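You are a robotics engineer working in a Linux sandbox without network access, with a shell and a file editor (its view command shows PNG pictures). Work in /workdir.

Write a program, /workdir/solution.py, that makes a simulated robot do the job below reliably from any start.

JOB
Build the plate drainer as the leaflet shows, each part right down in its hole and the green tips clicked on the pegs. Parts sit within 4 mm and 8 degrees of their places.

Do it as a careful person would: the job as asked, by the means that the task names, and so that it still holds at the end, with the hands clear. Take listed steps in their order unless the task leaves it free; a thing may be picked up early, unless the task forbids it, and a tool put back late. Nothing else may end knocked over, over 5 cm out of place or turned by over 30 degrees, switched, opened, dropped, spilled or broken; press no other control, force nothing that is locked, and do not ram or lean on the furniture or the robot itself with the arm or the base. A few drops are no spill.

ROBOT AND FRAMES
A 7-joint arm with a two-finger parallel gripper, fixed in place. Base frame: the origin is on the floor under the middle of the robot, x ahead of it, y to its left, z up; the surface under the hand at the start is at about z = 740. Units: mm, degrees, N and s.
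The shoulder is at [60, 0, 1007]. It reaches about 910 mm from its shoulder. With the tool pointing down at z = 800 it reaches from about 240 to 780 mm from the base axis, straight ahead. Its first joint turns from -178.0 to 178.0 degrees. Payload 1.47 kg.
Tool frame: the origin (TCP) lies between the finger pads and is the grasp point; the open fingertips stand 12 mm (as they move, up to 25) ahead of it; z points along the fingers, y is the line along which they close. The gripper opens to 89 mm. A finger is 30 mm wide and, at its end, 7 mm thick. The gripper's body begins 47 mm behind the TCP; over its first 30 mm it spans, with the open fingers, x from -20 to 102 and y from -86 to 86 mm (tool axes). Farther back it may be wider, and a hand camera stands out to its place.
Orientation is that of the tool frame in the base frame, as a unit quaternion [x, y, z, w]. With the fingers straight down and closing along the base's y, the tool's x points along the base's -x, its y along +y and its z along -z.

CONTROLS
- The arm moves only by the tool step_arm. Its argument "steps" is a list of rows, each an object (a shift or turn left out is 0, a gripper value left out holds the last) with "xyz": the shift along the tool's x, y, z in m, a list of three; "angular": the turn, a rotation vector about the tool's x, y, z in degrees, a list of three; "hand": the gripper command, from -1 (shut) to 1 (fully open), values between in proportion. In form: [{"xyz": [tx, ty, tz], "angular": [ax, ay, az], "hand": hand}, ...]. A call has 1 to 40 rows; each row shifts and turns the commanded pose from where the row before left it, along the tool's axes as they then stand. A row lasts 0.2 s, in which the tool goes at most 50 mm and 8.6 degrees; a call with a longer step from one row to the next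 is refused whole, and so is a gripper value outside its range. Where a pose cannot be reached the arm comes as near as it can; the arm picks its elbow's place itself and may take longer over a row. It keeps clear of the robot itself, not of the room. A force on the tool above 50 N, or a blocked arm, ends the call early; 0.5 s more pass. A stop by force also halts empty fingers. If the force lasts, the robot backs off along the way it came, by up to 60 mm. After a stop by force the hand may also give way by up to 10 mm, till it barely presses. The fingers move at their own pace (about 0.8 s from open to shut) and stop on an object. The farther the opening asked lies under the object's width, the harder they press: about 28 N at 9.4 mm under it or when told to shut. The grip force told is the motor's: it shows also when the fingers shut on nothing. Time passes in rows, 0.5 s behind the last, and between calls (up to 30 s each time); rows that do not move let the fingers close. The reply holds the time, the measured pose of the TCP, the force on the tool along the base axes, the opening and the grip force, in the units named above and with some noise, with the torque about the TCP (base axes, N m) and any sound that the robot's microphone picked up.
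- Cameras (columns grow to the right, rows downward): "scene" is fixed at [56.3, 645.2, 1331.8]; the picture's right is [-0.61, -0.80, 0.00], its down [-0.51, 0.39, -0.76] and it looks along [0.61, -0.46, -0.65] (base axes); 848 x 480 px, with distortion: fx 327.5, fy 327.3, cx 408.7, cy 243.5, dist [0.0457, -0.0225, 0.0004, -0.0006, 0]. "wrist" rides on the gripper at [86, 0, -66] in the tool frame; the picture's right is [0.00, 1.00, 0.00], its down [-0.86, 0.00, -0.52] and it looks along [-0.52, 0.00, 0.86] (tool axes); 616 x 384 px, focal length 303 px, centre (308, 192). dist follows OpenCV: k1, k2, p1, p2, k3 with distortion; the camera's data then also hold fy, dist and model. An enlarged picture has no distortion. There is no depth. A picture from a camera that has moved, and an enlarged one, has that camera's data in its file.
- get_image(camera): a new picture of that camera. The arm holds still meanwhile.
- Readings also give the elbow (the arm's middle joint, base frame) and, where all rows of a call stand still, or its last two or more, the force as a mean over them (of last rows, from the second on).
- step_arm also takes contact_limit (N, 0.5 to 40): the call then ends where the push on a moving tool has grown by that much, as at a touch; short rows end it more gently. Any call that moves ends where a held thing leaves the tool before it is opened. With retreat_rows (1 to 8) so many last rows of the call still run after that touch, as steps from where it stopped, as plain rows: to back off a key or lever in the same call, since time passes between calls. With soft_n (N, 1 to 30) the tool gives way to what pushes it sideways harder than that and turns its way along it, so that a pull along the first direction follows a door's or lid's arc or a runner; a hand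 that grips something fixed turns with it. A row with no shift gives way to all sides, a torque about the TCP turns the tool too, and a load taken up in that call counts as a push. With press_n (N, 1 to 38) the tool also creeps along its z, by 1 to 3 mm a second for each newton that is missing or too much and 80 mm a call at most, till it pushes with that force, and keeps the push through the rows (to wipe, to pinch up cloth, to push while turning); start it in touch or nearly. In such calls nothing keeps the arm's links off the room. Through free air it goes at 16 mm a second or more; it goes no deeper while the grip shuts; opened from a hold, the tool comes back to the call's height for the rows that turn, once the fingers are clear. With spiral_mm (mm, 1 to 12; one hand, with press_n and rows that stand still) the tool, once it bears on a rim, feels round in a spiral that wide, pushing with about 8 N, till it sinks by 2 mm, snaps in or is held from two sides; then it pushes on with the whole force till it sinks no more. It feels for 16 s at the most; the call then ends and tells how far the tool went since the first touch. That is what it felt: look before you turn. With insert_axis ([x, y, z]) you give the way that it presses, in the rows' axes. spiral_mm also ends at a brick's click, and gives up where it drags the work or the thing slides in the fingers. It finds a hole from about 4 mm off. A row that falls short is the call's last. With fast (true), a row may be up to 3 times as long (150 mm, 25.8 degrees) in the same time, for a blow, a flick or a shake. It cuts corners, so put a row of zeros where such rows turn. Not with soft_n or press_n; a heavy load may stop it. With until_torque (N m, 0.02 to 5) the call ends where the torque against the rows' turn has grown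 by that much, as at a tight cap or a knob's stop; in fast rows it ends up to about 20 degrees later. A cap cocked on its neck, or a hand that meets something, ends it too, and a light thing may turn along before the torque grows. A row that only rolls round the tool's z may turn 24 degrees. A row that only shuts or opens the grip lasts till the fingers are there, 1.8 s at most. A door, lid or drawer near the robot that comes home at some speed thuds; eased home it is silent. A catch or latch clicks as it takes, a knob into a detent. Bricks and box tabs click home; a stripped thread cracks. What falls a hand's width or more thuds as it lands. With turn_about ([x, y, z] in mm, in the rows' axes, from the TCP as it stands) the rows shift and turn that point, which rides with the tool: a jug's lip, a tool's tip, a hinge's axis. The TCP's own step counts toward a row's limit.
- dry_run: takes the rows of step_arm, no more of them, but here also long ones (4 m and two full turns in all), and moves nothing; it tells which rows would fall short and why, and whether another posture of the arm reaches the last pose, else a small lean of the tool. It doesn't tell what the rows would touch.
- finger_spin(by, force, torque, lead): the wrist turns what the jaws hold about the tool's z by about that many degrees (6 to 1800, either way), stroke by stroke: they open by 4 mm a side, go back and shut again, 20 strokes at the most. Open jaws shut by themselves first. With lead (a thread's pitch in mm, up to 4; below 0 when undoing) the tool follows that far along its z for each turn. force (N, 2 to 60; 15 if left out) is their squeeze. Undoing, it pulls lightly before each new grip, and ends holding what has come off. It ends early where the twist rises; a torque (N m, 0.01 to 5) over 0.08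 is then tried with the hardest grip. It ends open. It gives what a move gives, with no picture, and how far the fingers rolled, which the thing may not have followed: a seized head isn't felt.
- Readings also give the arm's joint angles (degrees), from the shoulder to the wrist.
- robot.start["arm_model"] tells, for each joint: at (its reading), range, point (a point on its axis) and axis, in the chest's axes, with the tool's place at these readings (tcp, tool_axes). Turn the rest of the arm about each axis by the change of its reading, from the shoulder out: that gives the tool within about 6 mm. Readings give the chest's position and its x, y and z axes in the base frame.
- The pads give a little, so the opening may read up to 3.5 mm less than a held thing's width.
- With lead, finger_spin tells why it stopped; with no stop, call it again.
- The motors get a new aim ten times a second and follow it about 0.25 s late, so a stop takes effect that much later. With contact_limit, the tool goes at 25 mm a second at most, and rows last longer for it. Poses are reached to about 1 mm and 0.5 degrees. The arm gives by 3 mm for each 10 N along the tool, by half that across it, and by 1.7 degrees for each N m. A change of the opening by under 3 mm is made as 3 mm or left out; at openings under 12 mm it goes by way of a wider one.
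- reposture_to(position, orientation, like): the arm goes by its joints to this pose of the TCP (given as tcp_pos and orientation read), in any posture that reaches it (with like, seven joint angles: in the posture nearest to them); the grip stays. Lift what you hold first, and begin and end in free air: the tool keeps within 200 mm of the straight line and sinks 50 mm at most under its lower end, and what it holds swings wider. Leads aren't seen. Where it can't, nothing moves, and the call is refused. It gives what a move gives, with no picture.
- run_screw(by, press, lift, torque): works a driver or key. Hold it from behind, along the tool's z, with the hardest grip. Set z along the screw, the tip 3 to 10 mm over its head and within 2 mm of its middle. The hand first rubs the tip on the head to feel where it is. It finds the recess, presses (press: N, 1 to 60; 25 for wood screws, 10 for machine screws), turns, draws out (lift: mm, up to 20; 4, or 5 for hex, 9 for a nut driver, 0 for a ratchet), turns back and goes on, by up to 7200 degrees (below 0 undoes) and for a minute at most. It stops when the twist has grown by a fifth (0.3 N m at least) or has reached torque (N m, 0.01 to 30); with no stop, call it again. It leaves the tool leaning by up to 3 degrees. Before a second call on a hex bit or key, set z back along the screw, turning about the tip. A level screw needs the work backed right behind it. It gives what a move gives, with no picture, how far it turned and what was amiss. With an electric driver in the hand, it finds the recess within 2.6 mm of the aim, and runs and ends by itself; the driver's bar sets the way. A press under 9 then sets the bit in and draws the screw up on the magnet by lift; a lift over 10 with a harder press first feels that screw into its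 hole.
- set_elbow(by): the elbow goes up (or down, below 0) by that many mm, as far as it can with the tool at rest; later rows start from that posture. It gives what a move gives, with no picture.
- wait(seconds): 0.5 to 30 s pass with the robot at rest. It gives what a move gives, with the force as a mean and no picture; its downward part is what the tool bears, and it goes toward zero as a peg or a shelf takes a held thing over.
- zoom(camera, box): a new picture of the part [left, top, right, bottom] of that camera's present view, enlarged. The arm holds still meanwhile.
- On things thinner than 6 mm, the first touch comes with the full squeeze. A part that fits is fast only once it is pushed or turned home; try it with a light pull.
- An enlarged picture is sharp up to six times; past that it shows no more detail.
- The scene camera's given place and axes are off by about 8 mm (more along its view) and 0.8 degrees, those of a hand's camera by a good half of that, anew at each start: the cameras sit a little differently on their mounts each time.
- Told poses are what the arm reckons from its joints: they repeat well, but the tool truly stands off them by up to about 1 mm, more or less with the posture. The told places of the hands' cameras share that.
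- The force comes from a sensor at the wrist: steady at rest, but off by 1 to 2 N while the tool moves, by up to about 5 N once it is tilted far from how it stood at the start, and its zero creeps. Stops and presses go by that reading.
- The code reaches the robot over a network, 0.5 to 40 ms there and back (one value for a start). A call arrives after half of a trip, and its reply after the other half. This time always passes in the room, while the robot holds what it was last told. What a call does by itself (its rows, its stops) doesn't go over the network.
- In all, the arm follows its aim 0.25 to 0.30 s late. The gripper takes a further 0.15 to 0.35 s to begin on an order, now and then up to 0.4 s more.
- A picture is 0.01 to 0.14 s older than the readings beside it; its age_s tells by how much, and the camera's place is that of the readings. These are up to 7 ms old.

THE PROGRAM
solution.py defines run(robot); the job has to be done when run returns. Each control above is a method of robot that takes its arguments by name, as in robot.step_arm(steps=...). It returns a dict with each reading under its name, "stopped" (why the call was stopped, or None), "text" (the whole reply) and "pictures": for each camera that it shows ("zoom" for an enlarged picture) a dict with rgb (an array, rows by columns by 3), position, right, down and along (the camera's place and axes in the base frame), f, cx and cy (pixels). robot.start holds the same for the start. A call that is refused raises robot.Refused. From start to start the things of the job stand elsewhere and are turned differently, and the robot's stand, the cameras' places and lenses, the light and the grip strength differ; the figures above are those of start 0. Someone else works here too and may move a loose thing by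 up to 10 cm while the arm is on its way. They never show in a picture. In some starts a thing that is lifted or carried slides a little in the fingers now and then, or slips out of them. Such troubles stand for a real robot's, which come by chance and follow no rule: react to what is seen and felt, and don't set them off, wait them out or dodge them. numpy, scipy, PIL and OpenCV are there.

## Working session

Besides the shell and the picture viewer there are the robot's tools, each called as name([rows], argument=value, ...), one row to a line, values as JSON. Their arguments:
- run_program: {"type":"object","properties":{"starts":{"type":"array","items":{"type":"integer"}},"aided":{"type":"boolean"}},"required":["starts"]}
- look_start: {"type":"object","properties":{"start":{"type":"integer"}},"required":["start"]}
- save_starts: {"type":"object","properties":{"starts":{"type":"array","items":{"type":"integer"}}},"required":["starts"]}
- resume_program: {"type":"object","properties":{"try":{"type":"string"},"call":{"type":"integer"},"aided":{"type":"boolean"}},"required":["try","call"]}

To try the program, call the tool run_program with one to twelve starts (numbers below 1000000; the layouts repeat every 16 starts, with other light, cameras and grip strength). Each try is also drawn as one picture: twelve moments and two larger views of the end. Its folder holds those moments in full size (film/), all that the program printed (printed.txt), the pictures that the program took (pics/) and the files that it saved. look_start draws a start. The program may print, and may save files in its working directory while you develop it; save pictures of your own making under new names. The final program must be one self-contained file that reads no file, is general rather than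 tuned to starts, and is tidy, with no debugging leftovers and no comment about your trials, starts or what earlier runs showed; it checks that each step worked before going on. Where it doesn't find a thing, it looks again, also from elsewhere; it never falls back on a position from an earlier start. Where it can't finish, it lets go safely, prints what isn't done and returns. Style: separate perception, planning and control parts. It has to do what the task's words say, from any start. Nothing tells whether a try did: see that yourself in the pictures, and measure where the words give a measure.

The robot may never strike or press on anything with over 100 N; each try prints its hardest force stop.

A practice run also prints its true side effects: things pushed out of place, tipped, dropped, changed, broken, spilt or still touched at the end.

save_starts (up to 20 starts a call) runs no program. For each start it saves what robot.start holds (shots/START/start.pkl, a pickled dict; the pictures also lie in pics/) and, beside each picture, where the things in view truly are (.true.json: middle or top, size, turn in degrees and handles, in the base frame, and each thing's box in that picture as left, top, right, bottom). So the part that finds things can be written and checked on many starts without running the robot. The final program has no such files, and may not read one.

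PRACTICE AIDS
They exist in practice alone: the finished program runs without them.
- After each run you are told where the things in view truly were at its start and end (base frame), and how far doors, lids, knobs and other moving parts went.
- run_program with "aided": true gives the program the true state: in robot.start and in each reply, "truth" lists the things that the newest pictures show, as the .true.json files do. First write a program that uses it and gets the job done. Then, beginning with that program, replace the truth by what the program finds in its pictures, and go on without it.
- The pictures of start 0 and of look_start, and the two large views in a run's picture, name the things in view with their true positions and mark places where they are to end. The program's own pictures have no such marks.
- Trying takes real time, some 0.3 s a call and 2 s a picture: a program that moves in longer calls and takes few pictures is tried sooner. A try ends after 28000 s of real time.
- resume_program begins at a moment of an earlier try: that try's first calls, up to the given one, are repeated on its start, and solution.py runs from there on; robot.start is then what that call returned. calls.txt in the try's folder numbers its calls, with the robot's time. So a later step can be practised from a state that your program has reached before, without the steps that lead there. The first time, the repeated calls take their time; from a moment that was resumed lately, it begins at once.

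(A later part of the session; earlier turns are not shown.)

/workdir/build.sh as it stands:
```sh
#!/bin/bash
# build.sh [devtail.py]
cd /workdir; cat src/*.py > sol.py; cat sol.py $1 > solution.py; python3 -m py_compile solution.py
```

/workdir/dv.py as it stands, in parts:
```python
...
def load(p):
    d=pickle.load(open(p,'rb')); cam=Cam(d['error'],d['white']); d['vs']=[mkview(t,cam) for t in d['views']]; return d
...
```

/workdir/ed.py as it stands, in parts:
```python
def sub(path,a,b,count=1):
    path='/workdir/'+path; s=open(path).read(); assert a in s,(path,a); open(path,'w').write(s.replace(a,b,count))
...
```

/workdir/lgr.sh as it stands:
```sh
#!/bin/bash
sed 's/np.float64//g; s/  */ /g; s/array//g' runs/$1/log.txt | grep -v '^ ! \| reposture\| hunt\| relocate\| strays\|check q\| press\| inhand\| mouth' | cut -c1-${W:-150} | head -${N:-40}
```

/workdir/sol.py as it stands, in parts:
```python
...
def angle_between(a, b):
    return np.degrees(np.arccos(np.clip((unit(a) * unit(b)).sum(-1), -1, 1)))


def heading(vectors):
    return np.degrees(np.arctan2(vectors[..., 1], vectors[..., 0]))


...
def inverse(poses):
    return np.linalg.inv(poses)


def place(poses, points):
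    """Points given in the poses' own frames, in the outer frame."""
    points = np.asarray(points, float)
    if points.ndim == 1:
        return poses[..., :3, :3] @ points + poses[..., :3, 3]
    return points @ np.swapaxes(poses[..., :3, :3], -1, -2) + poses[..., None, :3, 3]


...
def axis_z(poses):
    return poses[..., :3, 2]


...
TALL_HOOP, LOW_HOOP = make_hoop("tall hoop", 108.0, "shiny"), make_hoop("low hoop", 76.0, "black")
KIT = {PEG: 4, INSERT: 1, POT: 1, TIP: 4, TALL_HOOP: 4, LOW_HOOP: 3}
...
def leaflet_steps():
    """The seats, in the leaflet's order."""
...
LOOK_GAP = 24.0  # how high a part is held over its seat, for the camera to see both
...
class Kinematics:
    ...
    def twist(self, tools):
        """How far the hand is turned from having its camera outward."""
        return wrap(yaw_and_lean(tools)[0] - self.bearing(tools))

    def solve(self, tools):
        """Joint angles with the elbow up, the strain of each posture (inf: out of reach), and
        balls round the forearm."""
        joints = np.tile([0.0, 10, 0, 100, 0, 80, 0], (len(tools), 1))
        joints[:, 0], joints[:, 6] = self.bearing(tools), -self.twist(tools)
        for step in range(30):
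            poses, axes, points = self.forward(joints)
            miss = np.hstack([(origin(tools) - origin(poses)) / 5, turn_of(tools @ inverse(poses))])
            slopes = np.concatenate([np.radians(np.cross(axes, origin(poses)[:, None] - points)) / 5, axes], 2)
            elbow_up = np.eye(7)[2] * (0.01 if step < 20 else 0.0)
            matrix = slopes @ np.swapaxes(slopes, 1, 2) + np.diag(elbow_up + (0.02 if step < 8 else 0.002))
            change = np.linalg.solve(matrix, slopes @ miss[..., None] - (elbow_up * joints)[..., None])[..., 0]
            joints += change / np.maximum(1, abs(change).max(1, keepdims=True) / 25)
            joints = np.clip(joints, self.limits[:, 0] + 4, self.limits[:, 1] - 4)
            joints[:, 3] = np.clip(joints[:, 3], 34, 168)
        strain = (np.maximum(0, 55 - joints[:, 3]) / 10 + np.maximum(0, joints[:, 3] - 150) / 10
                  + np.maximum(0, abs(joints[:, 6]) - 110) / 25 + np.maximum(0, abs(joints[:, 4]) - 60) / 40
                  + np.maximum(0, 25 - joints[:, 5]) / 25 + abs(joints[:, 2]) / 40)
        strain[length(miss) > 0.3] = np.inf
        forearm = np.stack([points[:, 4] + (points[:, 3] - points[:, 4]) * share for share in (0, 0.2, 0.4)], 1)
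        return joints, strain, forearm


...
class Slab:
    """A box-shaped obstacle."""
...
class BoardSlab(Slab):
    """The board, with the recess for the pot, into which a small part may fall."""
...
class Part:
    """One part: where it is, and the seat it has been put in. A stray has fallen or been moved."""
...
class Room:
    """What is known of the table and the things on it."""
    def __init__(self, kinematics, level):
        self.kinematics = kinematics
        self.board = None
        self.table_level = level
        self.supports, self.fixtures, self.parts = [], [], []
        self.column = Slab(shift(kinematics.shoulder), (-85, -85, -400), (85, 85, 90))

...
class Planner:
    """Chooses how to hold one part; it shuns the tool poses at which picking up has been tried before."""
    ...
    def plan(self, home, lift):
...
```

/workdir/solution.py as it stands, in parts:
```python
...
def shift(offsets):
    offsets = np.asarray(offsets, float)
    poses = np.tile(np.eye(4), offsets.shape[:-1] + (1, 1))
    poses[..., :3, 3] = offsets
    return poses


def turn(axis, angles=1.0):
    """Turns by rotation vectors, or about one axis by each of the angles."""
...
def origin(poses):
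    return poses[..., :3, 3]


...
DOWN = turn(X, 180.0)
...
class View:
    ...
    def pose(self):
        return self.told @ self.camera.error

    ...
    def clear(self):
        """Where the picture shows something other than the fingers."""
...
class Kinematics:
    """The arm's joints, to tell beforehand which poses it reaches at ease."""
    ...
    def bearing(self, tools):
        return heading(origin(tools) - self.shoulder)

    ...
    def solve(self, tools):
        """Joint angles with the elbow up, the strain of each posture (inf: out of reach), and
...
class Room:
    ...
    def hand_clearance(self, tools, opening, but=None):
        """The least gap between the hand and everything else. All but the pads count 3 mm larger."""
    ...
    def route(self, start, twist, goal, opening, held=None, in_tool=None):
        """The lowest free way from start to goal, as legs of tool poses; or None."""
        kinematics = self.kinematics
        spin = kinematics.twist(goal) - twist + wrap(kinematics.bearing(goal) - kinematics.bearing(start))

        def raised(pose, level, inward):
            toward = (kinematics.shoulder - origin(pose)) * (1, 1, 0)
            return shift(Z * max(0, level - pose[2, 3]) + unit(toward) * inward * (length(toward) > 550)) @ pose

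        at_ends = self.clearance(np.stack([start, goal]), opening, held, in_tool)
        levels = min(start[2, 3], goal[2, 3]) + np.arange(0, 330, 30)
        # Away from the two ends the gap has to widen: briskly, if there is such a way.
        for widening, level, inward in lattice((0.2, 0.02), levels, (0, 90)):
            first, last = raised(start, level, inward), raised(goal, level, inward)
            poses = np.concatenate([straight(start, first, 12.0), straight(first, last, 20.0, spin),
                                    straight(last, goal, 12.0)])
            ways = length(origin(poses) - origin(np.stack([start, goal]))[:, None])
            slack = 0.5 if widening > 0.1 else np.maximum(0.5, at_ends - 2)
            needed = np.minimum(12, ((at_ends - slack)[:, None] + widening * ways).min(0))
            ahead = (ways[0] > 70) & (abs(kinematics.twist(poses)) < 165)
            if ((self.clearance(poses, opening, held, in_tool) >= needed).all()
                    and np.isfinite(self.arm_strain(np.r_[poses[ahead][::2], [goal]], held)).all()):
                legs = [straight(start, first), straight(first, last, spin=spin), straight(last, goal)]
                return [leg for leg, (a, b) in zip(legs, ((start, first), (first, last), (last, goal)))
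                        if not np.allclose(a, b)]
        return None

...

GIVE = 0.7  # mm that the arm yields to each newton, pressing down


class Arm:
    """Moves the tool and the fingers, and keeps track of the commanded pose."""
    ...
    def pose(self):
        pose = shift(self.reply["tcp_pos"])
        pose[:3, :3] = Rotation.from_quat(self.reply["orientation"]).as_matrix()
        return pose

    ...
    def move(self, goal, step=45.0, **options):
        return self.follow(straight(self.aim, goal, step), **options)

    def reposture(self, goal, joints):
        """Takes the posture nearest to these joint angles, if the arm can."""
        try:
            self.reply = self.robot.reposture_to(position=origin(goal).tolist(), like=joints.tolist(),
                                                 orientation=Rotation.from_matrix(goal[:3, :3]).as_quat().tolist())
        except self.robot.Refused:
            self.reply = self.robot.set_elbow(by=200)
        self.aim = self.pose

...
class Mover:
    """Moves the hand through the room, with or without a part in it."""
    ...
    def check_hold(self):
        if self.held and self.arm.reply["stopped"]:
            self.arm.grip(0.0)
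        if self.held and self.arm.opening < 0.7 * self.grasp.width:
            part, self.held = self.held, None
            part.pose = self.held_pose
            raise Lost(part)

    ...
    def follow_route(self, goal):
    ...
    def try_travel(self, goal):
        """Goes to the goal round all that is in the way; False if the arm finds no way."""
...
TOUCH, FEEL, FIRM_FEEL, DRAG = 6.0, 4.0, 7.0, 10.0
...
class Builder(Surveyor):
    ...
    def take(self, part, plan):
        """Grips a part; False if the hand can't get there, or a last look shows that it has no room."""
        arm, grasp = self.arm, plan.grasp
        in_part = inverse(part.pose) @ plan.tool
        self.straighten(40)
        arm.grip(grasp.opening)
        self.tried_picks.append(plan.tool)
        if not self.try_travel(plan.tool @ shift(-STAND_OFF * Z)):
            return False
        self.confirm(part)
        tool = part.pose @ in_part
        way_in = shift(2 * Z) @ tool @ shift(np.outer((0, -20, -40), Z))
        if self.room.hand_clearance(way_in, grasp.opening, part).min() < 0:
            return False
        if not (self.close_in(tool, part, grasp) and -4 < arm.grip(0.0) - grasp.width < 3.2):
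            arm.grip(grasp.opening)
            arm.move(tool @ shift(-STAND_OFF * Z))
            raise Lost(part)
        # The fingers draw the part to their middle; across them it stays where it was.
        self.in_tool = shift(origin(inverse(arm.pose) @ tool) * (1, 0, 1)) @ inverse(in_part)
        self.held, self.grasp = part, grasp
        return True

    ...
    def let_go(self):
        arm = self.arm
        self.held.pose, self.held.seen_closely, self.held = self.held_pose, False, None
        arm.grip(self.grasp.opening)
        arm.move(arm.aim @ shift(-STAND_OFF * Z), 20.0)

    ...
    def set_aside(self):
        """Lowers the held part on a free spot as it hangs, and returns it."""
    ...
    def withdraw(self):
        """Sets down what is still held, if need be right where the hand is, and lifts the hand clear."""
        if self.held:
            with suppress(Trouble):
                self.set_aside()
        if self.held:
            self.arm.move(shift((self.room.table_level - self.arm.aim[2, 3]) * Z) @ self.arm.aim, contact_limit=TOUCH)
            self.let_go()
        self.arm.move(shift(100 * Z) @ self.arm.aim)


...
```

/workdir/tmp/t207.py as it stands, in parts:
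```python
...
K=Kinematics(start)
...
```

View /workdir/runs/050_start202/pics/280_zoom.png

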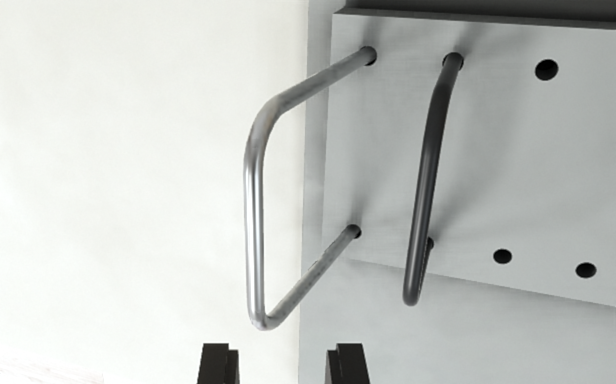

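```bash
cd /workdir && cat >> tmp/t207.py <<'EOF'
print('------')
Rr=Rotation.from_quat([0.92, 0.379, -0.042, -0.087]).as_matrix()
for z in (872,902):
    T=shift((87,745,z)); T[:3,:3]=Rr
    print(K.solve(T[None])[:2])
EOF
python3 tmp/t207.py | sed -n '/------/,$p'; ./build.sh && cat >> solution.py <<'EOF'


def run(robot):
    np.set_printoptions(precision=1, suppress=True, linewidth=170)
    arm = Arm(robot); K = Kinematics(robot.start)
    above = shift(K.shoulder) @ turn(Z, K.bearing(arm.aim)) @ shift((430, 0, 80)) @ DOWN
    for name, goal in (('above', above), ('same', arm.pose), ('above', above)):
        like = K.solve(goal[None])[0][0]
        try:
            r = robot.reposture_to(position=origin(goal).tolist(), like=like.tolist(),
                                   orientation=Rotation.from_matrix(goal[:3, :3]).as_quat().tolist())
            print(name, like, r['t'], r['joint angles'], r['tcp_pos'], r['width'])
        except robot.Refused as e:
            print(name, like, 'refused', e)
EOF
```

```text
------
(array([[85.1, 66.5,  0.4, 34. ,  8.7, 75.5, 38.8]]), array([inf]))
(array([[84.9, 66.4,  1.1, 34. ,  7.9, 80.4, 39.7]]), array([inf]))
```

resume_program(try="050_start202", call=249)

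```text
start 202: the program ran to its end; ended at 411 s after 3 calls; force stops 0; side effects: drainer hoop0 is still touched; picture: runs/053_start202/film.png
truly, at the start (base frame, mm): tall plate hoop middle [93.0, 741.0, 804.0], turned -45.0 degrees; tall plate hoop middle [140.0, 695.0, 804.0], turned -45.0 degrees; tall plate hoop middle [163.0, 671.0, 804.0], turned -45.0 degrees; tall plate hoop middle [210.0, 625.0, 804.0], turned -45.0 degrees; low saucer hoop middle [119.0, 716.0, 788.0], turned -45.0 degrees; low saucer hoop middle [189.0, 646.0, 788.0], turned -45.0 degrees; low saucer hoop middle [235.0, 599.0, 788.0], turned -45.0 degrees; glass peg middle [513.0, 258.0, 807.0], turned -45.0 degrees; glass peg middle [552.0, 218.0, 807.0], turned -45.0 degrees; glass peg middle [592.0, 179.0, 807.0], turned -45.0 degrees; glass peg middle [631.0, 139.0, 807.0], turned -45.0 degrees; cutlery pot middle [615.0, 325.0, 797.0], turned -45.0 degrees; pot drain insert middle [765.0, 445.0, 756.0], turned -46.0 degrees; peg tip middle [417.0, 197.0, 761.0], turned 140.0 degrees; peg tip middle [474.0, 116.0, 761.0], turned 119.0 degrees; peg tip middle [520.0, 87.0, 761.0], turned -166.0 degrees
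truly, at the end (base frame, mm): tall plate hoop middle [92.0, 430.0, 1023.0], turned -2.0 degrees; tall plate hoop middle [305.0, 488.0, 812.0], turned -45.0 degrees; tall plate hoop middle [283.0, 510.0, 812.0], turned -45.0 degrees; tall plate hoop middle [262.0, 531.0, 812.0], turned -45.0 degrees; low saucer hoop middle [119.0, 716.0, 788.0], turned -45.0 degrees; low saucer hoop middle [189.0, 646.0, 788.0], turned -45.0 degrees; low saucer hoop middle [235.0, 599.0, 788.0], turned -45.0 degrees; glass peg middle [412.0, 532.0, 815.0], turned -10.0 degrees; glass peg middle [468.0, 476.0, 815.0], turned -20.0 degrees; glass peg middle [525.0, 419.0, 815.0], turned -10.0 degrees; cutlery pot middle [615.0, 325.0, 797.0], turned -45.0 degrees; pot drain insert middle [765.0, 445.0, 756.0], turned -46.0 degrees; peg tip middle [356.0, 589.0, 871.0], turned 17.0 degrees; peg tip middle [412.0, 532.0, 871.0], turned -7.0 degrees; peg tip middle [469.0, 476.0, 871.0], turned 23.0 degrees; peg tip middle [525.0, 419.0, 871.0], turned 38.0 degrees
above [ 88.   -9.4   0.  107.4   0.   82.    0. ] 406.5 [85.2, -9.2, 2.6, 107.2, 0.2, 82.2, -0.3] [74.9, 430.0, 1086.7] 6.0
same [84.7 37.2  0.  46.7  8.9 89.5 40.4] 408.5 [83.5, 37.7, 2.6, 45.9, 7.2, 89.8, 40.8] [82.8, 656.2, 1088.6] 6.0
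above [ 88.   -9.4   0.  107.4   0.   82.    0. ] 410.6 [85.3, -9.3, 2.4, 107.2, 0.5, 82.2, -0.5] [75.0, 429.6, 1087.1] 6.0
```

```bash
cd /workdir && ./build.sh && cat >> solution.py <<'EOF'


def run(robot):
    np.set_printoptions(precision=1, suppress=True, linewidth=170)
    arm = Arm(robot); K = Kinematics(robot.start)
    def show(tag):
        r = arm.reply; print(tag, r['t'], r['stopped'], r['joint angles'], r['tcp_pos'], r['elbow'], r['width'])
    goal = arm.pose.copy(); goal[:3, 3] = (331, 461, 1089)
    arm.move(goal); show('leg2')
    above = shift(K.shoulder) @ turn(Z, K.bearing(arm.aim)) @ shift((430, 0, 80)) @ DOWN
    arm.move(above); show('toabove')
    arm.move(shift((above[2, 3] - arm.aim[2, 3]) * Z) @ arm.aim); show('vertical')
    for name, goal in (('above', above), ('same', arm.pose), ('above', above)):
        like = K.solve(goal[None])[0][0]
        try:
            r = robot.reposture_to(position=origin(goal).tolist(), like=like.tolist(),
                                   orientation=Rotation.from_matrix(goal[:3, :3]).as_quat().tolist())
            print(name, like, r['t'], r['joint angles'], r['tcp_pos'], r['width'])
        except robot.Refused as e:
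            print(name, like, 'refused', e)
EOF
```

```text
(no output)
```

resume_program(try="050_start202", call=249)

```text
start 202: the program ran to its end; ended at 410 s after 6 calls; force stops 0; side effects: drainer hoop0 is still touched; picture: runs/054_start202/film.png
truly, at the start (base frame, mm): tall plate hoop middle [93.0, 741.0, 804.0], turned -45.0 degrees; tall plate hoop middle [140.0, 695.0, 804.0], turned -45.0 degrees; tall plate hoop middle [163.0, 671.0, 804.0], turned -45.0 degrees; tall plate hoop middle [210.0, 625.0, 804.0], turned -45.0 degrees; low saucer hoop middle [119.0, 716.0, 788.0], turned -45.0 degrees; low saucer hoop middle [189.0, 646.0, 788.0], turned -45.0 degrees; low saucer hoop middle [235.0, 599.0, 788.0], turned -45.0 degrees; glass peg middle [513.0, 258.0, 807.0], turned -45.0 degrees; glass peg middle [552.0, 218.0, 807.0], turned -45.0 degrees; glass peg middle [592.0, 179.0, 807.0], turned -45.0 degrees; glass peg middle [631.0, 139.0, 807.0], turned -45.0 degrees; cutlery pot middle [615.0, 325.0, 797.0], turned -45.0 degrees; pot drain insert middle [765.0, 445.0, 756.0], turned -46.0 degrees; peg tip middle [417.0, 197.0, 761.0], turned 140.0 degrees; peg tip middle [474.0, 116.0, 761.0], turned 119.0 degrees; peg tip middle [520.0, 87.0, 761.0], turned -166.0 degrees
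truly, at the end (base frame, mm): tall plate hoop middle [97.0, 430.0, 1023.0], turned -3.0 degrees; tall plate hoop middle [305.0, 488.0, 812.0], turned -45.0 degrees; tall plate hoop middle [283.0, 510.0, 812.0], turned -45.0 degrees; tall plate hoop middle [262.0, 531.0, 812.0], turned -45.0 degrees; low saucer hoop middle [119.0, 716.0, 788.0], turned -45.0 degrees; low saucer hoop middle [189.0, 646.0, 788.0], turned -45.0 degrees; low saucer hoop middle [235.0, 599.0, 788.0], turned -45.0 degrees; glass peg middle [412.0, 532.0, 815.0], turned -10.0 degrees; glass peg middle [468.0, 476.0, 815.0], turned -20.0 degrees; glass peg middle [525.0, 419.0, 815.0], turned -10.0 degrees; cutlery pot middle [615.0, 325.0, 797.0], turned -45.0 degrees; pot drain insert middle [765.0, 445.0, 756.0], turned -46.0 degrees; peg tip middle [356.0, 589.0, 871.0], turned 17.0 degrees; peg tip middle [412.0, 532.0, 871.0], turned -7.0 degrees; peg tip middle [469.0, 476.0, 871.0], turned 23.0 degrees; peg tip middle [525.0, 419.0, 871.0], turned 38.0 degrees
leg2 403.6 None [84.2, 64.1, 10.0, -3.4, -0.4, 112.6, 42.8] [90.5, 650.7, 1089.5] [79.9, 286.2, 1088.2] 5.6
toabove 404.4 None [84.2, 64.2, 10.1, -3.7, -0.4, 112.9, 42.3] [90.4, 649.3, 1089.8] [79.9, 286.2, 1088.2] 5.6
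vertical 405.9 None [84.4, 64.3, 9.8, -3.8, -0.6, 113.1, 42.2] [90.6, 648.6, 1088.4] [79.0, 285.9, 1087.9] 5.6
above [ 87.3  -9.4   0.  107.4   0.   82.    0. ] refused it found no way there; nothing moved
same [84.  35.2  0.  49.8  8.7 88.8 38.7] 408.6 [81.8, 35.3, 4.4, 49.9, 6.1, 88.5, 39.7] [90.6, 648.8, 1088.1] 5.6
above [ 87.3  -9.4   0.  107.4   0.   82.    0. ] 410.5 [82.0, -9.7, 4.8, 107.6, 1.0, 81.8, -0.8] [80.3, 429.2, 1087.2] 6.0
```

```bash
cd /workdir && cat > tmp/t208.py <<'EOF'
import pickle,glob,re
rows=[]
for f in sorted(glob.glob('runs/0[3-5]*/trace.pkl')):
    try: T=pickle.load(open(f,'rb'))
    except Exception as e: continue
    if not T: continue
    q=[(r['joint angles'][3],n,seat,r['tcp_pos']) for n,seat,k,r in T if 'joint angles' in r]
    rows.append((min(q),f.split('/')[1]))
rows.sort()
print(len(rows))
for r in rows[:30]: print(r)
import numpy as np
print(np.percentile([r[0][0] for r in rows],[5,10,25,50,75]))
EOF
python3 tmp/t208.py; cat ed.py
```

```text
88
((-4.6, 270, 'hoop 4', [17.8, 660.2, 1079.0]), '031_start103')
((-3.9, 438, 'hoop 4', [-15.9, 742.7, 983.0]), '038_start130')
((-3.7, 982, 'hoop 4', [-16.8, 750.2, 957.5]), '048_start2')
((20.9, 277, 'hoop 4', [-20.4, 782.5, 898.4]), '042_start161')
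((21.3, 301, 'hoop 4', [-18.4, 782.2, 898.9]), '031_start105')
((21.6, 564, 'pot', [881.0, 62.2, 965.7]), '040_start147')
((22.1, 266, 'hoop 4', [12.4, 747.2, 890.3]), '036_start119')
((22.1, 3271, 'pot', [483.4, -416.2, 1045.6]), '048_start0')
((22.8, 324, 'hoop 4', [-19.1, 782.1, 897.6]), '047_start193')
((24.2, 339, 'hoop 4', [-16.9, 783.8, 900.7]), '042_start162')
((24.7, 254, 'hoop 4', [-20.0, 782.2, 898.4]), '036_start113')
((24.7, 325, 'hoop 4', [-19.8, 782.0, 898.0]), '047_start194')
((25.4, 270, 'hoop 4', [-21.1, 782.6, 898.0]), '040_start145')
((25.6, 295, 'hoop 4', [-19.3, 782.6, 898.5]), '038_start129')
((26.1, 320, 'hoop 4', [-22.9, 781.8, 895.6]), '036_start121')
((26.4, 57, 'pot', [944.6, 62.2, 823.1]), '044_start147')
((26.7, 364, 'hoop 4', [-18.1, 782.7, 896.9]), '042_start169')
((29.5, 290, 'hoop 4', [-19.3, 781.4, 897.9]), '047_start185')
((30.0, 278, 'hoop 4', [-19.6, 781.7, 900.1]), '040_start146')
((30.9, 488, 'hoop 7', [57.6, 863.5, 768.4]), '042_start167')
((31.6, 1027, 'hoop 3', [62.4, 705.7, 1019.4]), '048_start6')
((34.2, 48, 'pot', [882.6, 62.3, 943.0]), '043_start147')
((34.6, 428, 'pot', [863.7, 256.6, 785.2]), '042_start163')
((35.1, 288, 'hoop 3', [231.5, 606.1, 909.1]), '042_start164')
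((35.9, 356, 'hoop 4', [15.3, 747.9, 1018.5]), '036_start118')
((36.1, 331, 'hoop 4', [15.5, 747.9, 1019.0]), '038_start135')
((37.0, 251, 'hoop 3', [59.2, 703.9, 1017.6]), '042_start166')
((37.0, 264, 'hoop 4', [14.7, 747.3, 1019.1]), '038_start134')
((37.0, 322, 'hoop 5', [230.8, 604.7, 988.0]), '040_start136')
((37.4, 243, 'hoop 3', [58.0, 702.8, 1019.2]), '031_start102')
[21.405 23.78  34.5   44.6   53.325]
def sub(path,a,b,count=1):
    path='/workdir/'+path; s=open(path).read(); assert a in s,(path,a); open(path,'w').write(s.replace(a,b,count))
def between(path,a,b,new):
    path='/workdir/'+path; s=open(path).read(); i=s.index(a); j=s.index(b,i+1) if b else len(s); open(path,'w').write(s[:i]+new+s[j:])
G,K,V,P,C,J,B,D='src/10_geometry.py','src/20_kit.py','src/30_perception.py','src/40_planning.py','src/50_control.py','src/60_job.py','src/70_build.py','dev_tail.py'
```

```bash
cd /workdir && for r in 042_start161 047_start193 047_start185 036_start119 038_start130 031_start103 042_start162; do echo $r; sed -n '/== hoop 4/,/== hoop 5/p' runs/$r/log.txt | grep -E 'plan|confirm|SHORT|repost|NOWAY' | head -5 | cut -c1-170; done; cat > tmp/t209.py <<'EOF'
import pickle
exec(open('sol.py').read())
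np.set_printoptions(precision=1, suppress=True, linewidth=170)
for run in '042_start161 047_start193 036_start119 036_start118'.split():
    ST=pickle.load(open(f'runs/{run}/state_hoop4.pkl','rb')); K=Kinematics(ST['start'])
    T=pickle.load(open(f'runs/{run}/trace.pkl','rb'))
    print(run)
    for n,seat,k,r in [t for t in T if t[1]=='hoop 4'][:12]:
        pose=shift(r['tcp_pos']); pose[:3,:3]=Rotation.from_quat(r['orientation']).as_matrix()
        q,s,_=K.solve(pose[None]); print('  ',n,r['tcp_pos'],round(angle_between(axis_z(pose),-Z)),r['joint angles'],q[0,3].round(),s)
EOF
python3 tmp/t209.py
```

```text
042_start161
  plan 0.8 lean 28 twist -50 grasp 3 stop None cpu 0.5
  confirm q 0.90 moved [-2.9   2.46 -0.37] tilt 9.1
047_start193
  plan 0.8 lean 28 twist -50 grasp 3 stop None cpu 0.6
  confirm q 0.82 moved [-2.35  2.28 -0.28] tilt 9.1
047_start185
  plan 0.6 lean 29 twist -50 grasp 3 stop None cpu 0.3
  confirm q 0.87 moved [-1.46  1.79 -0.36] tilt 8.5
  confirm q 0.80 moved [-0.19 -0.18 -0.04] tilt 3.9
036_start119
  plan 0.2 lean 17 twist -48 grasp 1 stop None cpu 0.1
  confirm q 0.86 moved [-3.38  1.58 -0.3 ] tilt 9.4
  confirm q 0.76 moved [-0.35 -0.01 -0.11] tilt 2.9
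038_start130
  plan 0.7 lean 29 twist -50 grasp 3 stop None cpu 0.2
  confirm q 0.89 moved [-1.85  2.52 -0.07] tilt 8.7
  SHORT [   7. -325.  131.] [-9. -1. -0.] [91.8, 77.2, 18.2, -3.2, -2.3, 89.4, 47.4]
  SHORT [317.  -0. 104.] [22. 10. 49.] [91.9, 77.4, 18.3, -3.9, -2.2, 90.1, 47.0]
  reposture [87.2, 60.2, 19.0] -> [93.1, -9.3, 2.4]
031_start103
  plan 0.4 lean 16 twist -48 grasp 1 stop None cpu 0.1
  confirm q 0.87 moved [-3.19  2.26 -0.35] tilt 9.1
  SHORT [ -30. -347.  -44.] [-9.  0. -0.] [89.6, 65.6, -10.4, -4.3, 18.8, 110.5, 48.8]
  SHORT [232.  -0.   8.] [10.  5. 48.] [89.6, 65.9, -10.4, -4.6, 18.8, 110.7, 48.9]
  reposture [90.0, 63.6, -10.6] -> [93.5, -9.6, 0.2]
042_start162
  plan 0.8 lean 28 twist -50 grasp 3 stop None cpu 0.7
  confirm q 0.88 moved [1.6  3.22 0.12] tilt 8.7
  confirm q 0.82 moved [-0.47  0.04 -0.03] tilt 3.2
  confirm q 0.81 moved [-0.24 -0.12  0.  ] tilt 2.5
  confirm q 0.86 moved [-0.55  1.13 -0.1 ] tilt 3.2
042_start161
   271 [230.5, 490.9, 935.1] 32 [49.9, 6.8, 10.5, 119.6, 39.0, 51.9, -9.2] 119.0 [0.]
   272 [13.5, 750.2, 933.7] 28 [81.3, 46.9, 12.6, 63.0, 13.5, 51.7, 36.8] 62.0 [0.]
   274 [-6.2, 768.4, 904.9] 23 [86.7, 58.2, 9.6, 45.7, 8.9, 60.1, 42.0] 45.0 [1.]
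   275 [-17.3, 779.3, 868.4] 23 [88.2, 65.0, 9.5, 39.4, 8.4, 59.3, 42.4] 39.0 [1.6]
   276 [-17.4, 779.3, 868.5] 23 [88.2, 65.0, 9.5, 39.4, 8.4, 59.3, 42.6] 39.0 [1.6]
   277 [-20.4, 782.5, 898.4] 23 [89.9, 72.4, 9.3, 20.9, 7.3, 70.1, 44.6] 34.0 [inf]
   278 [-11.9, 693.0, 1045.7] 23 [81.4, 33.4, 15.3, 65.6, 7.6, 65.1, 45.5] 65.0 [0.]
   279 [224.6, 495.9, 1050.8] 32 [50.5, 0.5, 9.2, 109.0, 34.1, 65.8, 1.4] 109.0 [0.]
   280 [224.7, 496.1, 920.2] 32 [50.6, 8.1, 11.2, 120.8, 40.2, 48.8, -10.1] 121.0 [0.]
   282 [224.1, 495.7, 903.8] 32 [50.7, 9.5, 11.5, 121.8, 41.2, 46.6, -11.1] 122.0 [0.]
   283 [223.9, 495.8, 899.7] 32 [50.7, 9.9, 11.6, 122.0, 41.5, 46.0, -11.6] 122.0 [0.]
   284 [225.8, 495.7, 897.4] 32 [50.6, 10.4, 11.6, 121.7, 41.4, 46.2, -12.2] 121.0 [0.]
047_start193
   318 [232.3, 490.1, 935.2] 33 [30.1, 8.0, 30.6, 119.8, 37.0, 51.1, -8.2] 119.0 [0.]
   319 [13.3, 750.8, 934.4] 28 [75.0, 48.1, 23.6, 63.9, 3.1, 50.2, 41.6] 63.0 [0.]
   321 [-4.5, 770.0, 907.6] 23 [82.6, 60.1, 19.8, 43.6, -1.0, 61.1, 45.8] 43.0 [1.2]
   322 [-15.4, 781.1, 869.1] 23 [85.1, 67.4, 19.1, 36.3, -1.6, 60.8, 45.9] 36.0 [1.9]
   323 [-15.5, 781.2, 868.8] 23 [85.1, 67.4, 19.1, 36.3, -1.6, 60.8, 45.8] 36.0 [1.9]
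   324 [-19.1, 782.1, 897.6] 23 [87.1, 72.1, 22.0, 22.8, -5.4, 69.3, 47.4] 34.0 [inf]
   325 [-10.1, 694.4, 1079.5] 23 [77.7, 36.1, 23.0, 57.3, 1.6, 71.2, 49.5] 57.0 [0.]
   326 [225.5, 498.0, 1076.9] 32 [41.5, 0.6, 17.9, 104.8, 33.0, 69.5, 4.0] 105.0 [0.]
   327 [226.6, 497.6, 918.9] 32 [42.4, 9.0, 19.8, 120.4, 38.2, 48.1, -8.5] 120.0 [0.]
   329 [226.9, 498.2, 905.9] 31 [42.7, 10.2, 20.0, 121.0, 38.2, 46.0, -9.1] 121.0 [0.]
   330 [226.8, 498.2, 900.2] 31 [42.7, 10.8, 20.1, 121.3, 38.4, 45.3, -9.6] 121.0 [0.]
   331 [226.8, 497.9, 898.2] 31 [42.7, 11.2, 20.0, 121.0, 37.9, 45.6, -9.5] 120.0 [0.]
036_start119
   260 [253.4, 466.0, 942.5] 20 [39.2, 4.6, 21.8, 118.7, 21.4, 53.3, 3.7] 119.0 [0.]
   261 [38.4, 725.9, 937.9] 17 [76.4, 48.4, 22.3, 57.8, -5.5, 63.7, 46.6] 57.0 [0.]
   263 [17.9, 740.7, 907.6] 11 [85.8, 64.2, 18.2, 31.3, -9.4, 77.7, 49.4] 34.0 [inf]
   264 [15.5, 746.7, 869.1] 11 [85.7, 65.6, 17.8, 35.1, -9.8, 72.3, 49.5] 35.0 [2.]
   265 [15.5, 746.7, 869.0] 11 [85.7, 65.6, 17.8, 35.1, -9.8, 72.3, 49.5] 35.0 [2.]
   266 [12.4, 747.2, 890.3] 11 [88.4, 70.5, 16.5, 22.1, -8.9, 79.9, 48.9] 34.0 [inf]
   267 [18.7, 656.5, 1100.3] 11 [86.1, 37.7, 10.6, 44.6, 0.1, 89.9, 49.2] 45.0 [1.]
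   268 [259.5, 462.5, 1100.3] 20 [55.9, 0.0, 2.0, 98.2, 19.9, 77.8, 9.3] 98.0 [0.]
   269 [259.7, 462.8, 921.1] 20 [55.3, 6.0, 4.5, 120.3, 24.5, 50.9, -0.4] 120.0 [0.]
   271 [259.0, 462.0, 906.4] 20 [55.3, 6.8, 4.8, 121.9, 25.3, 48.2, -1.5] 122.0 [0.]
   272 [258.2, 462.4, 901.0] 20 [55.4, 7.3, 4.9, 122.3, 25.5, 47.4, -1.8] 122.0 [0.]
   273 [258.2, 462.1, 898.7] 20 [55.4, 7.4, 5.0, 122.6, 25.6, 46.8, -1.5] 123.0 [0.]
036_start118
   349 [254.5, 466.5, 941.5] 20 [36.1, 5.1, 24.6, 118.5, 21.7, 53.3, 3.1] 118.0 [0.]
   350 [48.4, 715.4, 931.3] 27 [67.2, 41.1, 26.9, 76.6, 4.6, 47.3, 37.6] 76.0 [0.]
   352 [29.6, 733.1, 905.6] 23 [74.1, 47.8, 23.0, 66.8, -0.2, 51.7, 42.6] 66.0 [0.]
   353 [17.9, 744.9, 868.9] 23 [76.2, 52.8, 22.2, 64.1, -1.1, 49.2, 43.0] 63.0 [0.]
   354 [17.9, 744.8, 868.7] 23 [76.2, 52.8, 22.2, 64.2, -1.0, 49.1, 43.1] 63.0 [0.]
   355 [14.7, 747.9, 898.3] 23 [77.1, 52.1, 22.1, 60.3, -1.1, 53.4, 44.0] 60.0 [0.]
   356 [15.3, 747.9, 1018.5] 23 [81.2, 54.2, 21.6, 35.9, -1.9, 74.7, 46.7] 35.0 [2.]
   357 [259.9, 459.3, 1018.3] 32 [32.3, -0.5, 21.2, 114.5, 35.7, 65.2, -6.4] 115.0 [0.]
   358 [260.3, 459.5, 918.4] 32 [33.3, 6.7, 22.4, 122.8, 38.3, 51.4, -13.8] 123.0 [0.]
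   360 [260.4, 460.8, 905.7] 32 [33.5, 8.1, 22.6, 123.3, 38.6, 49.6, -14.7] 123.0 [0.]
   361 [260.4, 460.1, 900.0] 32 [33.6, 8.6, 22.6, 123.8, 38.9, 48.9, -15.2] 123.0 [0.]
   362 [260.3, 460.8, 898.0] 32 [33.8, 8.9, 22.7, 123.7, 38.4, 48.5, -15.1] 123.0 [0.]
```

```bash
cd /workdir && sed -n '/^def hoop/,/^[A-Z]/p' src/20_kit.py | head -60; cat > tmp/t210.py <<'EOF'
import pickle,glob,sys
src=open('sol.py').read()
for lim in (34,40):
  exec(src.replace('joints[:, 3], 34, 168','joints[:, 3], %d, 168'%lim))
  np.set_printoptions(precision=1, suppress=True, linewidth=170)
  print('LIM',lim)
  for run in '042_start161 047_start193 047_start194 047_start185 036_start119 038_start130 031_start103 042_start162 036_start118 051_start202 042_start169 036_start121'.split():
    ST=pickle.load(open(f'runs/{run}/state_hoop4.pkl','rb')); K=Kinematics(ST['start'])
    KN={k.name:k for k in KIT}
    R=Room(K,ST['level']); R.board=ST['board']; R.parts=[Part(KN[n],p) for n,p,_ in ST['parts']]
    for p,(n,_,name) in zip(R.parts,ST['parts']): p.seat=name
    R.supports=[Slab(*x) for x in ST['supports']]; R.supports[1]=BoardSlab(R.board); R.fixtures=[Slab(*x) for x in ST['fixtures']]
    part=[p for p in R.parts if p.kind is TALL_HOOP and not p.seat][0]
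    seat=[s for s in leaflet_steps() if s.name=='hoop 4'][0]
    mouth=shift(place(R.board,seat.mouth))@turn(Z,heading(R.board[:3,0])); home=mouth@shift(-seat.depth*Z)
    p0=Planner(R,part).plan(home,seat.depth+LOOK_GAP); t0=angle_between(axis_z(part.pose),Z)
    D=pickle.load(open(sorted(glob.glob(f'runs/{run}/o*_hoop4_pick.pkl'))[0],'rb')); 
    in_part=inverse(part.pose)@p0.tool
    part.pose=D['items'][0][1]; tool=part.pose@in_part
    q,s,_=K.solve(np.stack([tool,shift(40*Z)@tool]))
    out=[]
    for tried in ([],[p0.tool]):
        p1=Planner(R,part,tried).plan(home,seat.depth+LOOK_GAP)
        out.append(None if p1.grasp is None else (round(p1.cost,1),TALL_HOOP.grasps.index(p1.grasp),round(K.twist(p1.tool)),round(angle_between(axis_z(p1.tool),-Z)),K.solve((shift(40*Z)@p1.tool)[None])[0][0,3].round(),p1.stopover is not None))
    print(run,'tilt %.0f->%.0f'%(t0,angle_between(axis_z(part.pose),Z)),'plan %.1f g%d'%(p0.cost,TALL_HOOP.grasps.index(p0.grasp)),q[:,3],s,out)
EOF
python3 tmp/t210.py | sed 's/np.float64//g'
```

```text
def hoop_grasps(height, wire):
    """By the bar, best rolled so that the camera sees both feet; else by a leg, best with the camera looking
    down along it. A flat hoop has to be taken with the very ends of the fingers."""
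    grasps, bar, shallow = [], (height - wire / 2) * Z, wire / 2 - 0.8
    for roll, cost in ((10, 2.5), (20, 0.0), (32, 0.5), (45, 1.2), (60, 5.0), (90, 7.0), (120, 7.0), (150, 7.0)):
        for side, pitch in lattice((-1, 1), (-30, -15, 0, 15, 30) if roll < 50 else (-25, 0, 25)):
            pose = shift(bar) @ DOWN @ turn(X, side * roll) @ turn(Y, pitch) @ shift((9.0 - fingertip(wire)) * Z)
            grasps.append(Grasp(pose, wire, wire + 12, cost + abs(pitch) / 20, bar, X))
    rods = [(pose_from([Y, Z, X], bar), 0.0, shallow, 6.0)]
    for level, depth, cost in ((height - 30, shallow, 3.0), (height - 35, 8.0, 2.5), (16, 8.0, 5.0)):
        rods += [(shift(side * HOOP_HALF * X) @ turn(Z, 90.0), level, depth, cost) for side in (-1, 1)]
    for rod, level, depth, cost in rods:
        for grasp in side_grasps(level, wire, wire + 14, depth, cost):
            pose, point = rod @ grasp.pose, place(rod, grasp.point)
            flat_sight = np.clip((angle_between(origin(pose @ CAMERA_IN_TOOL), Z) - 50) / 3, 0, 6)
            grasps.append(Grasp(pose, wire, grasp.opening, grasp.cost, point, axis_z(rod), flat_sight))
    return grasps


def balls_along(corners, radius):
    points = along(corners, radius * 1.5)[0]
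    return np.column_stack([points, np.full(len(points), radius)])


def balls_round(radius, height, size):
    points = circle(radius - size, height, int(4 * radius / size))
    return np.column_stack([points, np.full(len(points), size)])


class Bore:
    """The hollow at one end of a part. Within the inner radius it gets darker than at the outer, by over the gloom."""

    def __init__(self, end, inner, outer, gloom):
        self.end, self.inner, self.outer, self.gloom = end, inner, outer, gloom


class Kind:
    """A kind of thing. A part's frame has z up and its origin under the part as it stands.

    Its outline is for seeing it and its balls for keeping clear of it. The marks are heights on
    its axis at which it has its colour; its stances are the ways it can rest on a level top. Its
    shank holds points along a straight stretch of it, which runs along z. A part of wire also has
    a centre line and a finish. For tight places, each grasp is also there with a narrow opening.
    """

    def __init__(self, name, outline, height=0.0, balls=None, grasps=(), lying=None, colour=None, marks=(),
                 spins=np.arange(0, 360, 15), feet=((0, 0, 0),), shank=(), bore=None, wire=None, finish=None):
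        self.name, self.outline, self.height, self.balls = name, outline, height, balls
        self.colour, self.marks, self.bore = colour, np.outer(marks, Z), bore
        self.spins, self.feet = turn(Z, spins), np.array(feet, float)
        self.round, self.shank = len(spins) > 2, np.reshape(shank, (-1, 3))
        self.rough, self.wire, self.finish = outline.thinned(90), wire, finish
        self.middle = np.array([0, 0, height / 2])
        self.size = length(outline.point - self.middle).max()
        self.standing, self.inverted = np.eye(4), shift(height * Z) @ DOWN
        self.lying = None if lying is None else lying @ shift(-self.middle)
        grasps = list(filter(self.fits_hand, grasps))
        for grasp in grasps:
            grasp.poor_view += 0.0 if self.shows_feet(grasp) else 8.0
        self.grasps = sorted(grasps + [grasp.narrowed() for grasp in grasps], key=lambda grasp: grasp.cost)
LIM 34
042_start161 tilt 4->9 plan 0.8 g3 [38. 34.] [1.7 inf] [((1.2), 9, -50, 36, (61.0), False), ((3.4), 17, -54, 32, (61.0), False)]
047_start193 tilt 4->9 plan 0.8 g3 [36.3 34. ] [1.9 inf] [((1.2), 9, -50, 36, (60.0), False), ((3.5), 17, -54, 32, (60.0), False)]
047_start194 tilt 5->9 plan 1.0 g3 [37.4 34. ] [1.8 inf] [((1.2), 9, -51, 36, (61.0), False), ((3.4), 17, -54, 32, (60.0), False)]
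047_start185 tilt 3->8 plan 0.6 g3 [39.2 34. ] [1.6 inf] [((1.2), 9, -50, 37, (61.0), False), ((3.3), 7, -52, 19, (36.0), False)]
036_start119 tilt 3->9 plan 0.2 g1 [35. 34.] [ 2. inf] [((0.5), 3, -48, 23, (61.0), False), ((1.3), 7, -50, 19, (64.0), False)]
038_start130 tilt 3->9 plan 0.7 g3 [37.8 34. ] [1.7 inf] [((1.2), 9, -50, 36, (61.0), False), ((3.5), 17, -54, 32, (61.0), False)]
031_start103 tilt 4->9 plan 0.4 g1 [36.9 34. ] [1.8 inf] [((0.5), 3, -48, 23, (61.0), False), ((1.7), 4, 130, 19, (65.0), False)]
042_start162 tilt 4->9 plan 0.8 g3 [39.2 34. ] [1.6 inf] [((1.2), 9, -50, 36, (61.0), False), ((3.4), 17, -54, 32, (62.0), False)]
036_start118 tilt 4->9 plan 0.5 g3 [63.6 60.7] [0. 0.] [((0.5), 3, -48, 23, (61.0), False), ((1.3), 7, -50, 18, (64.0), False)]
051_start202 tilt 4->9 plan 0.5 g3 [60.7 57.5] [0. 0.] [((0.5), 3, -43, 23, (57.0), False), ((1.2), 7, -45, 19, (66.0), False)]
042_start169 tilt 4->9 plan 0.7 g3 [39.4 34. ] [1.6 inf] [((1.2), 9, -50, 36, (61.0), False), ((3.3), 7, -52, 19, (36.0), False)]
036_start121 tilt 4->9 plan 0.7 g3 [39.2 34. ] [1.6 inf] [((1.3), 9, -51, 36, (61.0), False), ((3.4), 17, -54, 32, (61.0), False)]
LIM 40
042_start161 tilt 4->9 plan 0.8 g3 [40. 40.] [inf inf] [((1.2), 9, -50, 36, (61.0), False), ((3.4), 17, -54, 32, (61.0), False)]
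047_start193 tilt 4->9 plan 0.8 g3 [40. 40.] [inf inf] [((1.2), 9, -50, 36, (60.0), False), ((3.5), 17, -54, 32, (60.0), False)]
047_start194 tilt 5->9 plan 1.0 g3 [40. 40.] [inf inf] [((1.2), 9, -51, 36, (61.0), False), ((3.4), 17, -54, 32, (60.0), False)]
047_start185 tilt 3->8 plan 0.6 g3 [40. 40.] [inf inf] [((1.2), 9, -50, 37, (61.0), False), ((3.4), 17, -54, 32, (62.0), False)]
036_start119 tilt 3->9 plan 0.2 g1 [40. 40.] [inf inf] [((0.5), 3, -48, 23, (61.0), False), ((1.3), 7, -50, 19, (64.0), False)]
038_start130 tilt 3->9 plan 0.7 g3 [40. 40.] [inf inf] [((1.2), 9, -50, 36, (61.0), False), ((3.5), 17, -54, 32, (61.0), False)]
031_start103 tilt 4->9 plan 0.4 g1 [40. 40.] [inf inf] [((0.5), 3, -48, 23, (61.0), False), ((1.7), 4, 130, 19, (65.0), False)]
042_start162 tilt 4->9 plan 0.8 g3 [40. 40.] [inf inf] [((1.2), 9, -50, 36, (61.0), False), ((3.4), 17, -54, 32, (62.0), False)]
036_start118 tilt 4->9 plan 0.5 g3 [63.6 60.7] [0. 0.] [((0.5), 3, -48, 23, (61.0), False), ((1.3), 7, -50, 18, (64.0), False)]
051_start202 tilt 4->9 plan 0.5 g3 [60.7 57.5] [0. 0.] [((0.5), 3, -43, 23, (57.0), False), ((1.2), 7, -45, 19, (66.0), False)]
042_start169 tilt 4->9 plan 0.7 g3 [40. 40.] [inf inf] [((1.2), 9, -50, 36, (61.0), False), ((3.4), 17, -54, 32, (61.0), False)]
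036_start121 tilt 4->9 plan 0.7 g3 [40. 40.] [inf inf] [((1.3), 9, -51, 36, (61.0), False), ((3.4), 17, -54, 32, (61.0), False)]
```

```bash
cd /workdir && cat > tmp/e90.py <<'EOF'
from ed import *
sub(C,'''        kinematics = self.kinematics
        if abs(self.arm.reply["joint angles"][2]) > allowed:
            above = shift(kinematics.shoulder) @ turn(Z, kinematics.bearing(self.arm.aim)) @ shift((430, 0, 80)) @ DOWN
            if not self.follow_route(above):
                self.arm.move(shift((above[2, 3] - self.arm.aim[2, 3]) * Z) @ self.arm.aim)
            self.arm.reposture(above, kinematics.solve(above[None])[0][0])
            self.check_hold()
''','''        arm, kinematics = self.arm, self.kinematics
        if abs(arm.reply["joint angles"][2]) >= allowed:
            above = shift(kinematics.shoulder) @ turn(Z, kinematics.bearing(arm.aim)) @ shift((430, 0, 80)) @ DOWN
            if not self.follow_route(above):
                arm.move(shift((above[2, 3] - arm.aim[2, 3]) * Z) @ arm.aim)
            # An elbow that has swung through its stretched position is first bent back on the spot.
            for goal in (arm.pose, above) if arm.reply["joint angles"][3] < STRETCHED else (above,):
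                arm.reposture(goal, kinematics.solve(goal[None])[0][0])
            self.check_hold()
''')
sub(C,'''GIVE = 0.7  # mm that the arm yields to each newton, pressing down
''','''GIVE = 0.7  # mm that the arm yields to each newton, pressing down
STRETCHED = 23.0  # the elbow joint's reading with the arm straight
''')
sub(B,'''        if self.room.hand_clearance(way_in, grasp.opening, part).min() < 0:
            return False
''','''        if self.room.hand_clearance(way_in, grasp.opening, part).min() < 0:
            return False
        if np.isinf(self.kinematics.solve(shift(np.outer((0, 30), Z)) @ tool)[1]).any():
            self.tried_picks.pop()
            return False
''')
sub(B,'''"""Grips a part; False if the hand can't get there, or a last look shows that it has no room."""''',
 '''"""Grips a part; False if the hand can't get there, or a last look shows that it lacks room or reach."""''')
sub(B,'''        """Sets down what is still held, if need be right where the hand is, and lifts the hand clear."""
        if self.held:
            with suppress(Trouble):
                self.set_aside()
        if self.held:
            self.arm.move(shift((self.room.table_level - self.arm.aim[2, 3]) * Z) @ self.arm.aim, contact_limit=TOUCH)
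            self.let_go()
        self.arm.move(shift(100 * Z) @ self.arm.aim)
''','''        """Sets down what is still held, if need be on whatever is right below it, and lifts the hand clear."""
        arm = self.arm
        if self.held:
            with suppress(Trouble):
                self.set_aside()
        below = shift((self.room.table_level - arm.aim[2, 3]) * Z) @ arm.aim
        if self.held and not arm.move(below, contact_limit=TOUCH):
            self.let_go()
        arm.move(shift(100 * Z) @ arm.aim)
''')
EOF
PYTHONPATH=. python3 tmp/e90.py && ./build.sh && python3 -m pyflakes solution.py; awk 'length>120' solution.py | wc -l; cat >> solution.py <<'EOF'


def run(robot):
    np.set_printoptions(precision=1, suppress=True, linewidth=170)
    m = Mover(robot); arm = m.arm
    goal = shift((331, 461, 1000)) @ shift(-origin(arm.pose)) @ arm.pose
    print(m.try_travel(goal), arm.reply['joint angles'], arm.reply['tcp_pos'], arm.reply['t'])
    m.arm.move(shift(10*Z)@arm.aim)
EOF
sed -i 's/^    m = Mover(robot); arm = m.arm$/    m = Mover(robot); arm = m.arm; m.straighten = (lambda f: lambda a: f(a) if a == 0 else None)(m.straighten)/' solution.py
```

```text
0
python3.13: No module named pyflakes
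```

resume_program(try="050_start202", call=249)

```text
start 202: the program ran to its end; ended at 412 s after 7 calls; force stops 0; side effects: drainer hoop0 is still touched; picture: runs/055_start202/film.png
truly, at the start (base frame, mm): tall plate hoop middle [93.0, 741.0, 804.0], turned -45.0 degrees; tall plate hoop middle [140.0, 695.0, 804.0], turned -45.0 degrees; tall plate hoop middle [163.0, 671.0, 804.0], turned -45.0 degrees; tall plate hoop middle [210.0, 625.0, 804.0], turned -45.0 degrees; low saucer hoop middle [119.0, 716.0, 788.0], turned -45.0 degrees; low saucer hoop middle [189.0, 646.0, 788.0], turned -45.0 degrees; low saucer hoop middle [235.0, 599.0, 788.0], turned -45.0 degrees; glass peg middle [513.0, 258.0, 807.0], turned -45.0 degrees; glass peg middle [552.0, 218.0, 807.0], turned -45.0 degrees; glass peg middle [592.0, 179.0, 807.0], turned -45.0 degrees; glass peg middle [631.0, 139.0, 807.0], turned -45.0 degrees; cutlery pot middle [615.0, 325.0, 797.0], turned -45.0 degrees; pot drain insert middle [765.0, 445.0, 756.0], turned -46.0 degrees; peg tip middle [417.0, 197.0, 761.0], turned 140.0 degrees; peg tip middle [474.0, 116.0, 761.0], turned 119.0 degrees; peg tip middle [520.0, 87.0, 761.0], turned -166.0 degrees
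truly, at the end (base frame, mm): tall plate hoop middle [333.0, 458.0, 943.0], turned -45.0 degrees; tall plate hoop middle [305.0, 488.0, 812.0], turned -45.0 degrees; tall plate hoop middle [283.0, 510.0, 812.0], turned -45.0 degrees; tall plate hoop middle [262.0, 531.0, 812.0], turned -45.0 degrees; low saucer hoop middle [119.0, 716.0, 788.0], turned -45.0 degrees; low saucer hoop middle [189.0, 646.0, 788.0], turned -45.0 degrees; low saucer hoop middle [235.0, 599.0, 788.0], turned -45.0 degrees; glass peg middle [412.0, 532.0, 815.0], turned -10.0 degrees; glass peg middle [468.0, 476.0, 815.0], turned -20.0 degrees; glass peg middle [525.0, 419.0, 815.0], turned -10.0 degrees; cutlery pot middle [615.0, 325.0, 797.0], turned -45.0 degrees; pot drain insert middle [765.0, 445.0, 756.0], turned -46.0 degrees; peg tip middle [356.0, 589.0, 871.0], turned 17.0 degrees; peg tip middle [412.0, 532.0, 871.0], turned -7.0 degrees; peg tip middle [469.0, 476.0, 871.0], turned 23.0 degrees; peg tip middle [525.0, 419.0, 871.0], turned 38.0 degrees
True [65.3, 10.5, -11.1, 99.7, 13.9, 69.6, 4.7] [330.5, 460.9, 998.8] 411.5
```

```bash
cd /workdir && cp -r src tmp/src_056 && python3 mkdev.py
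```

```text
(no output)
```

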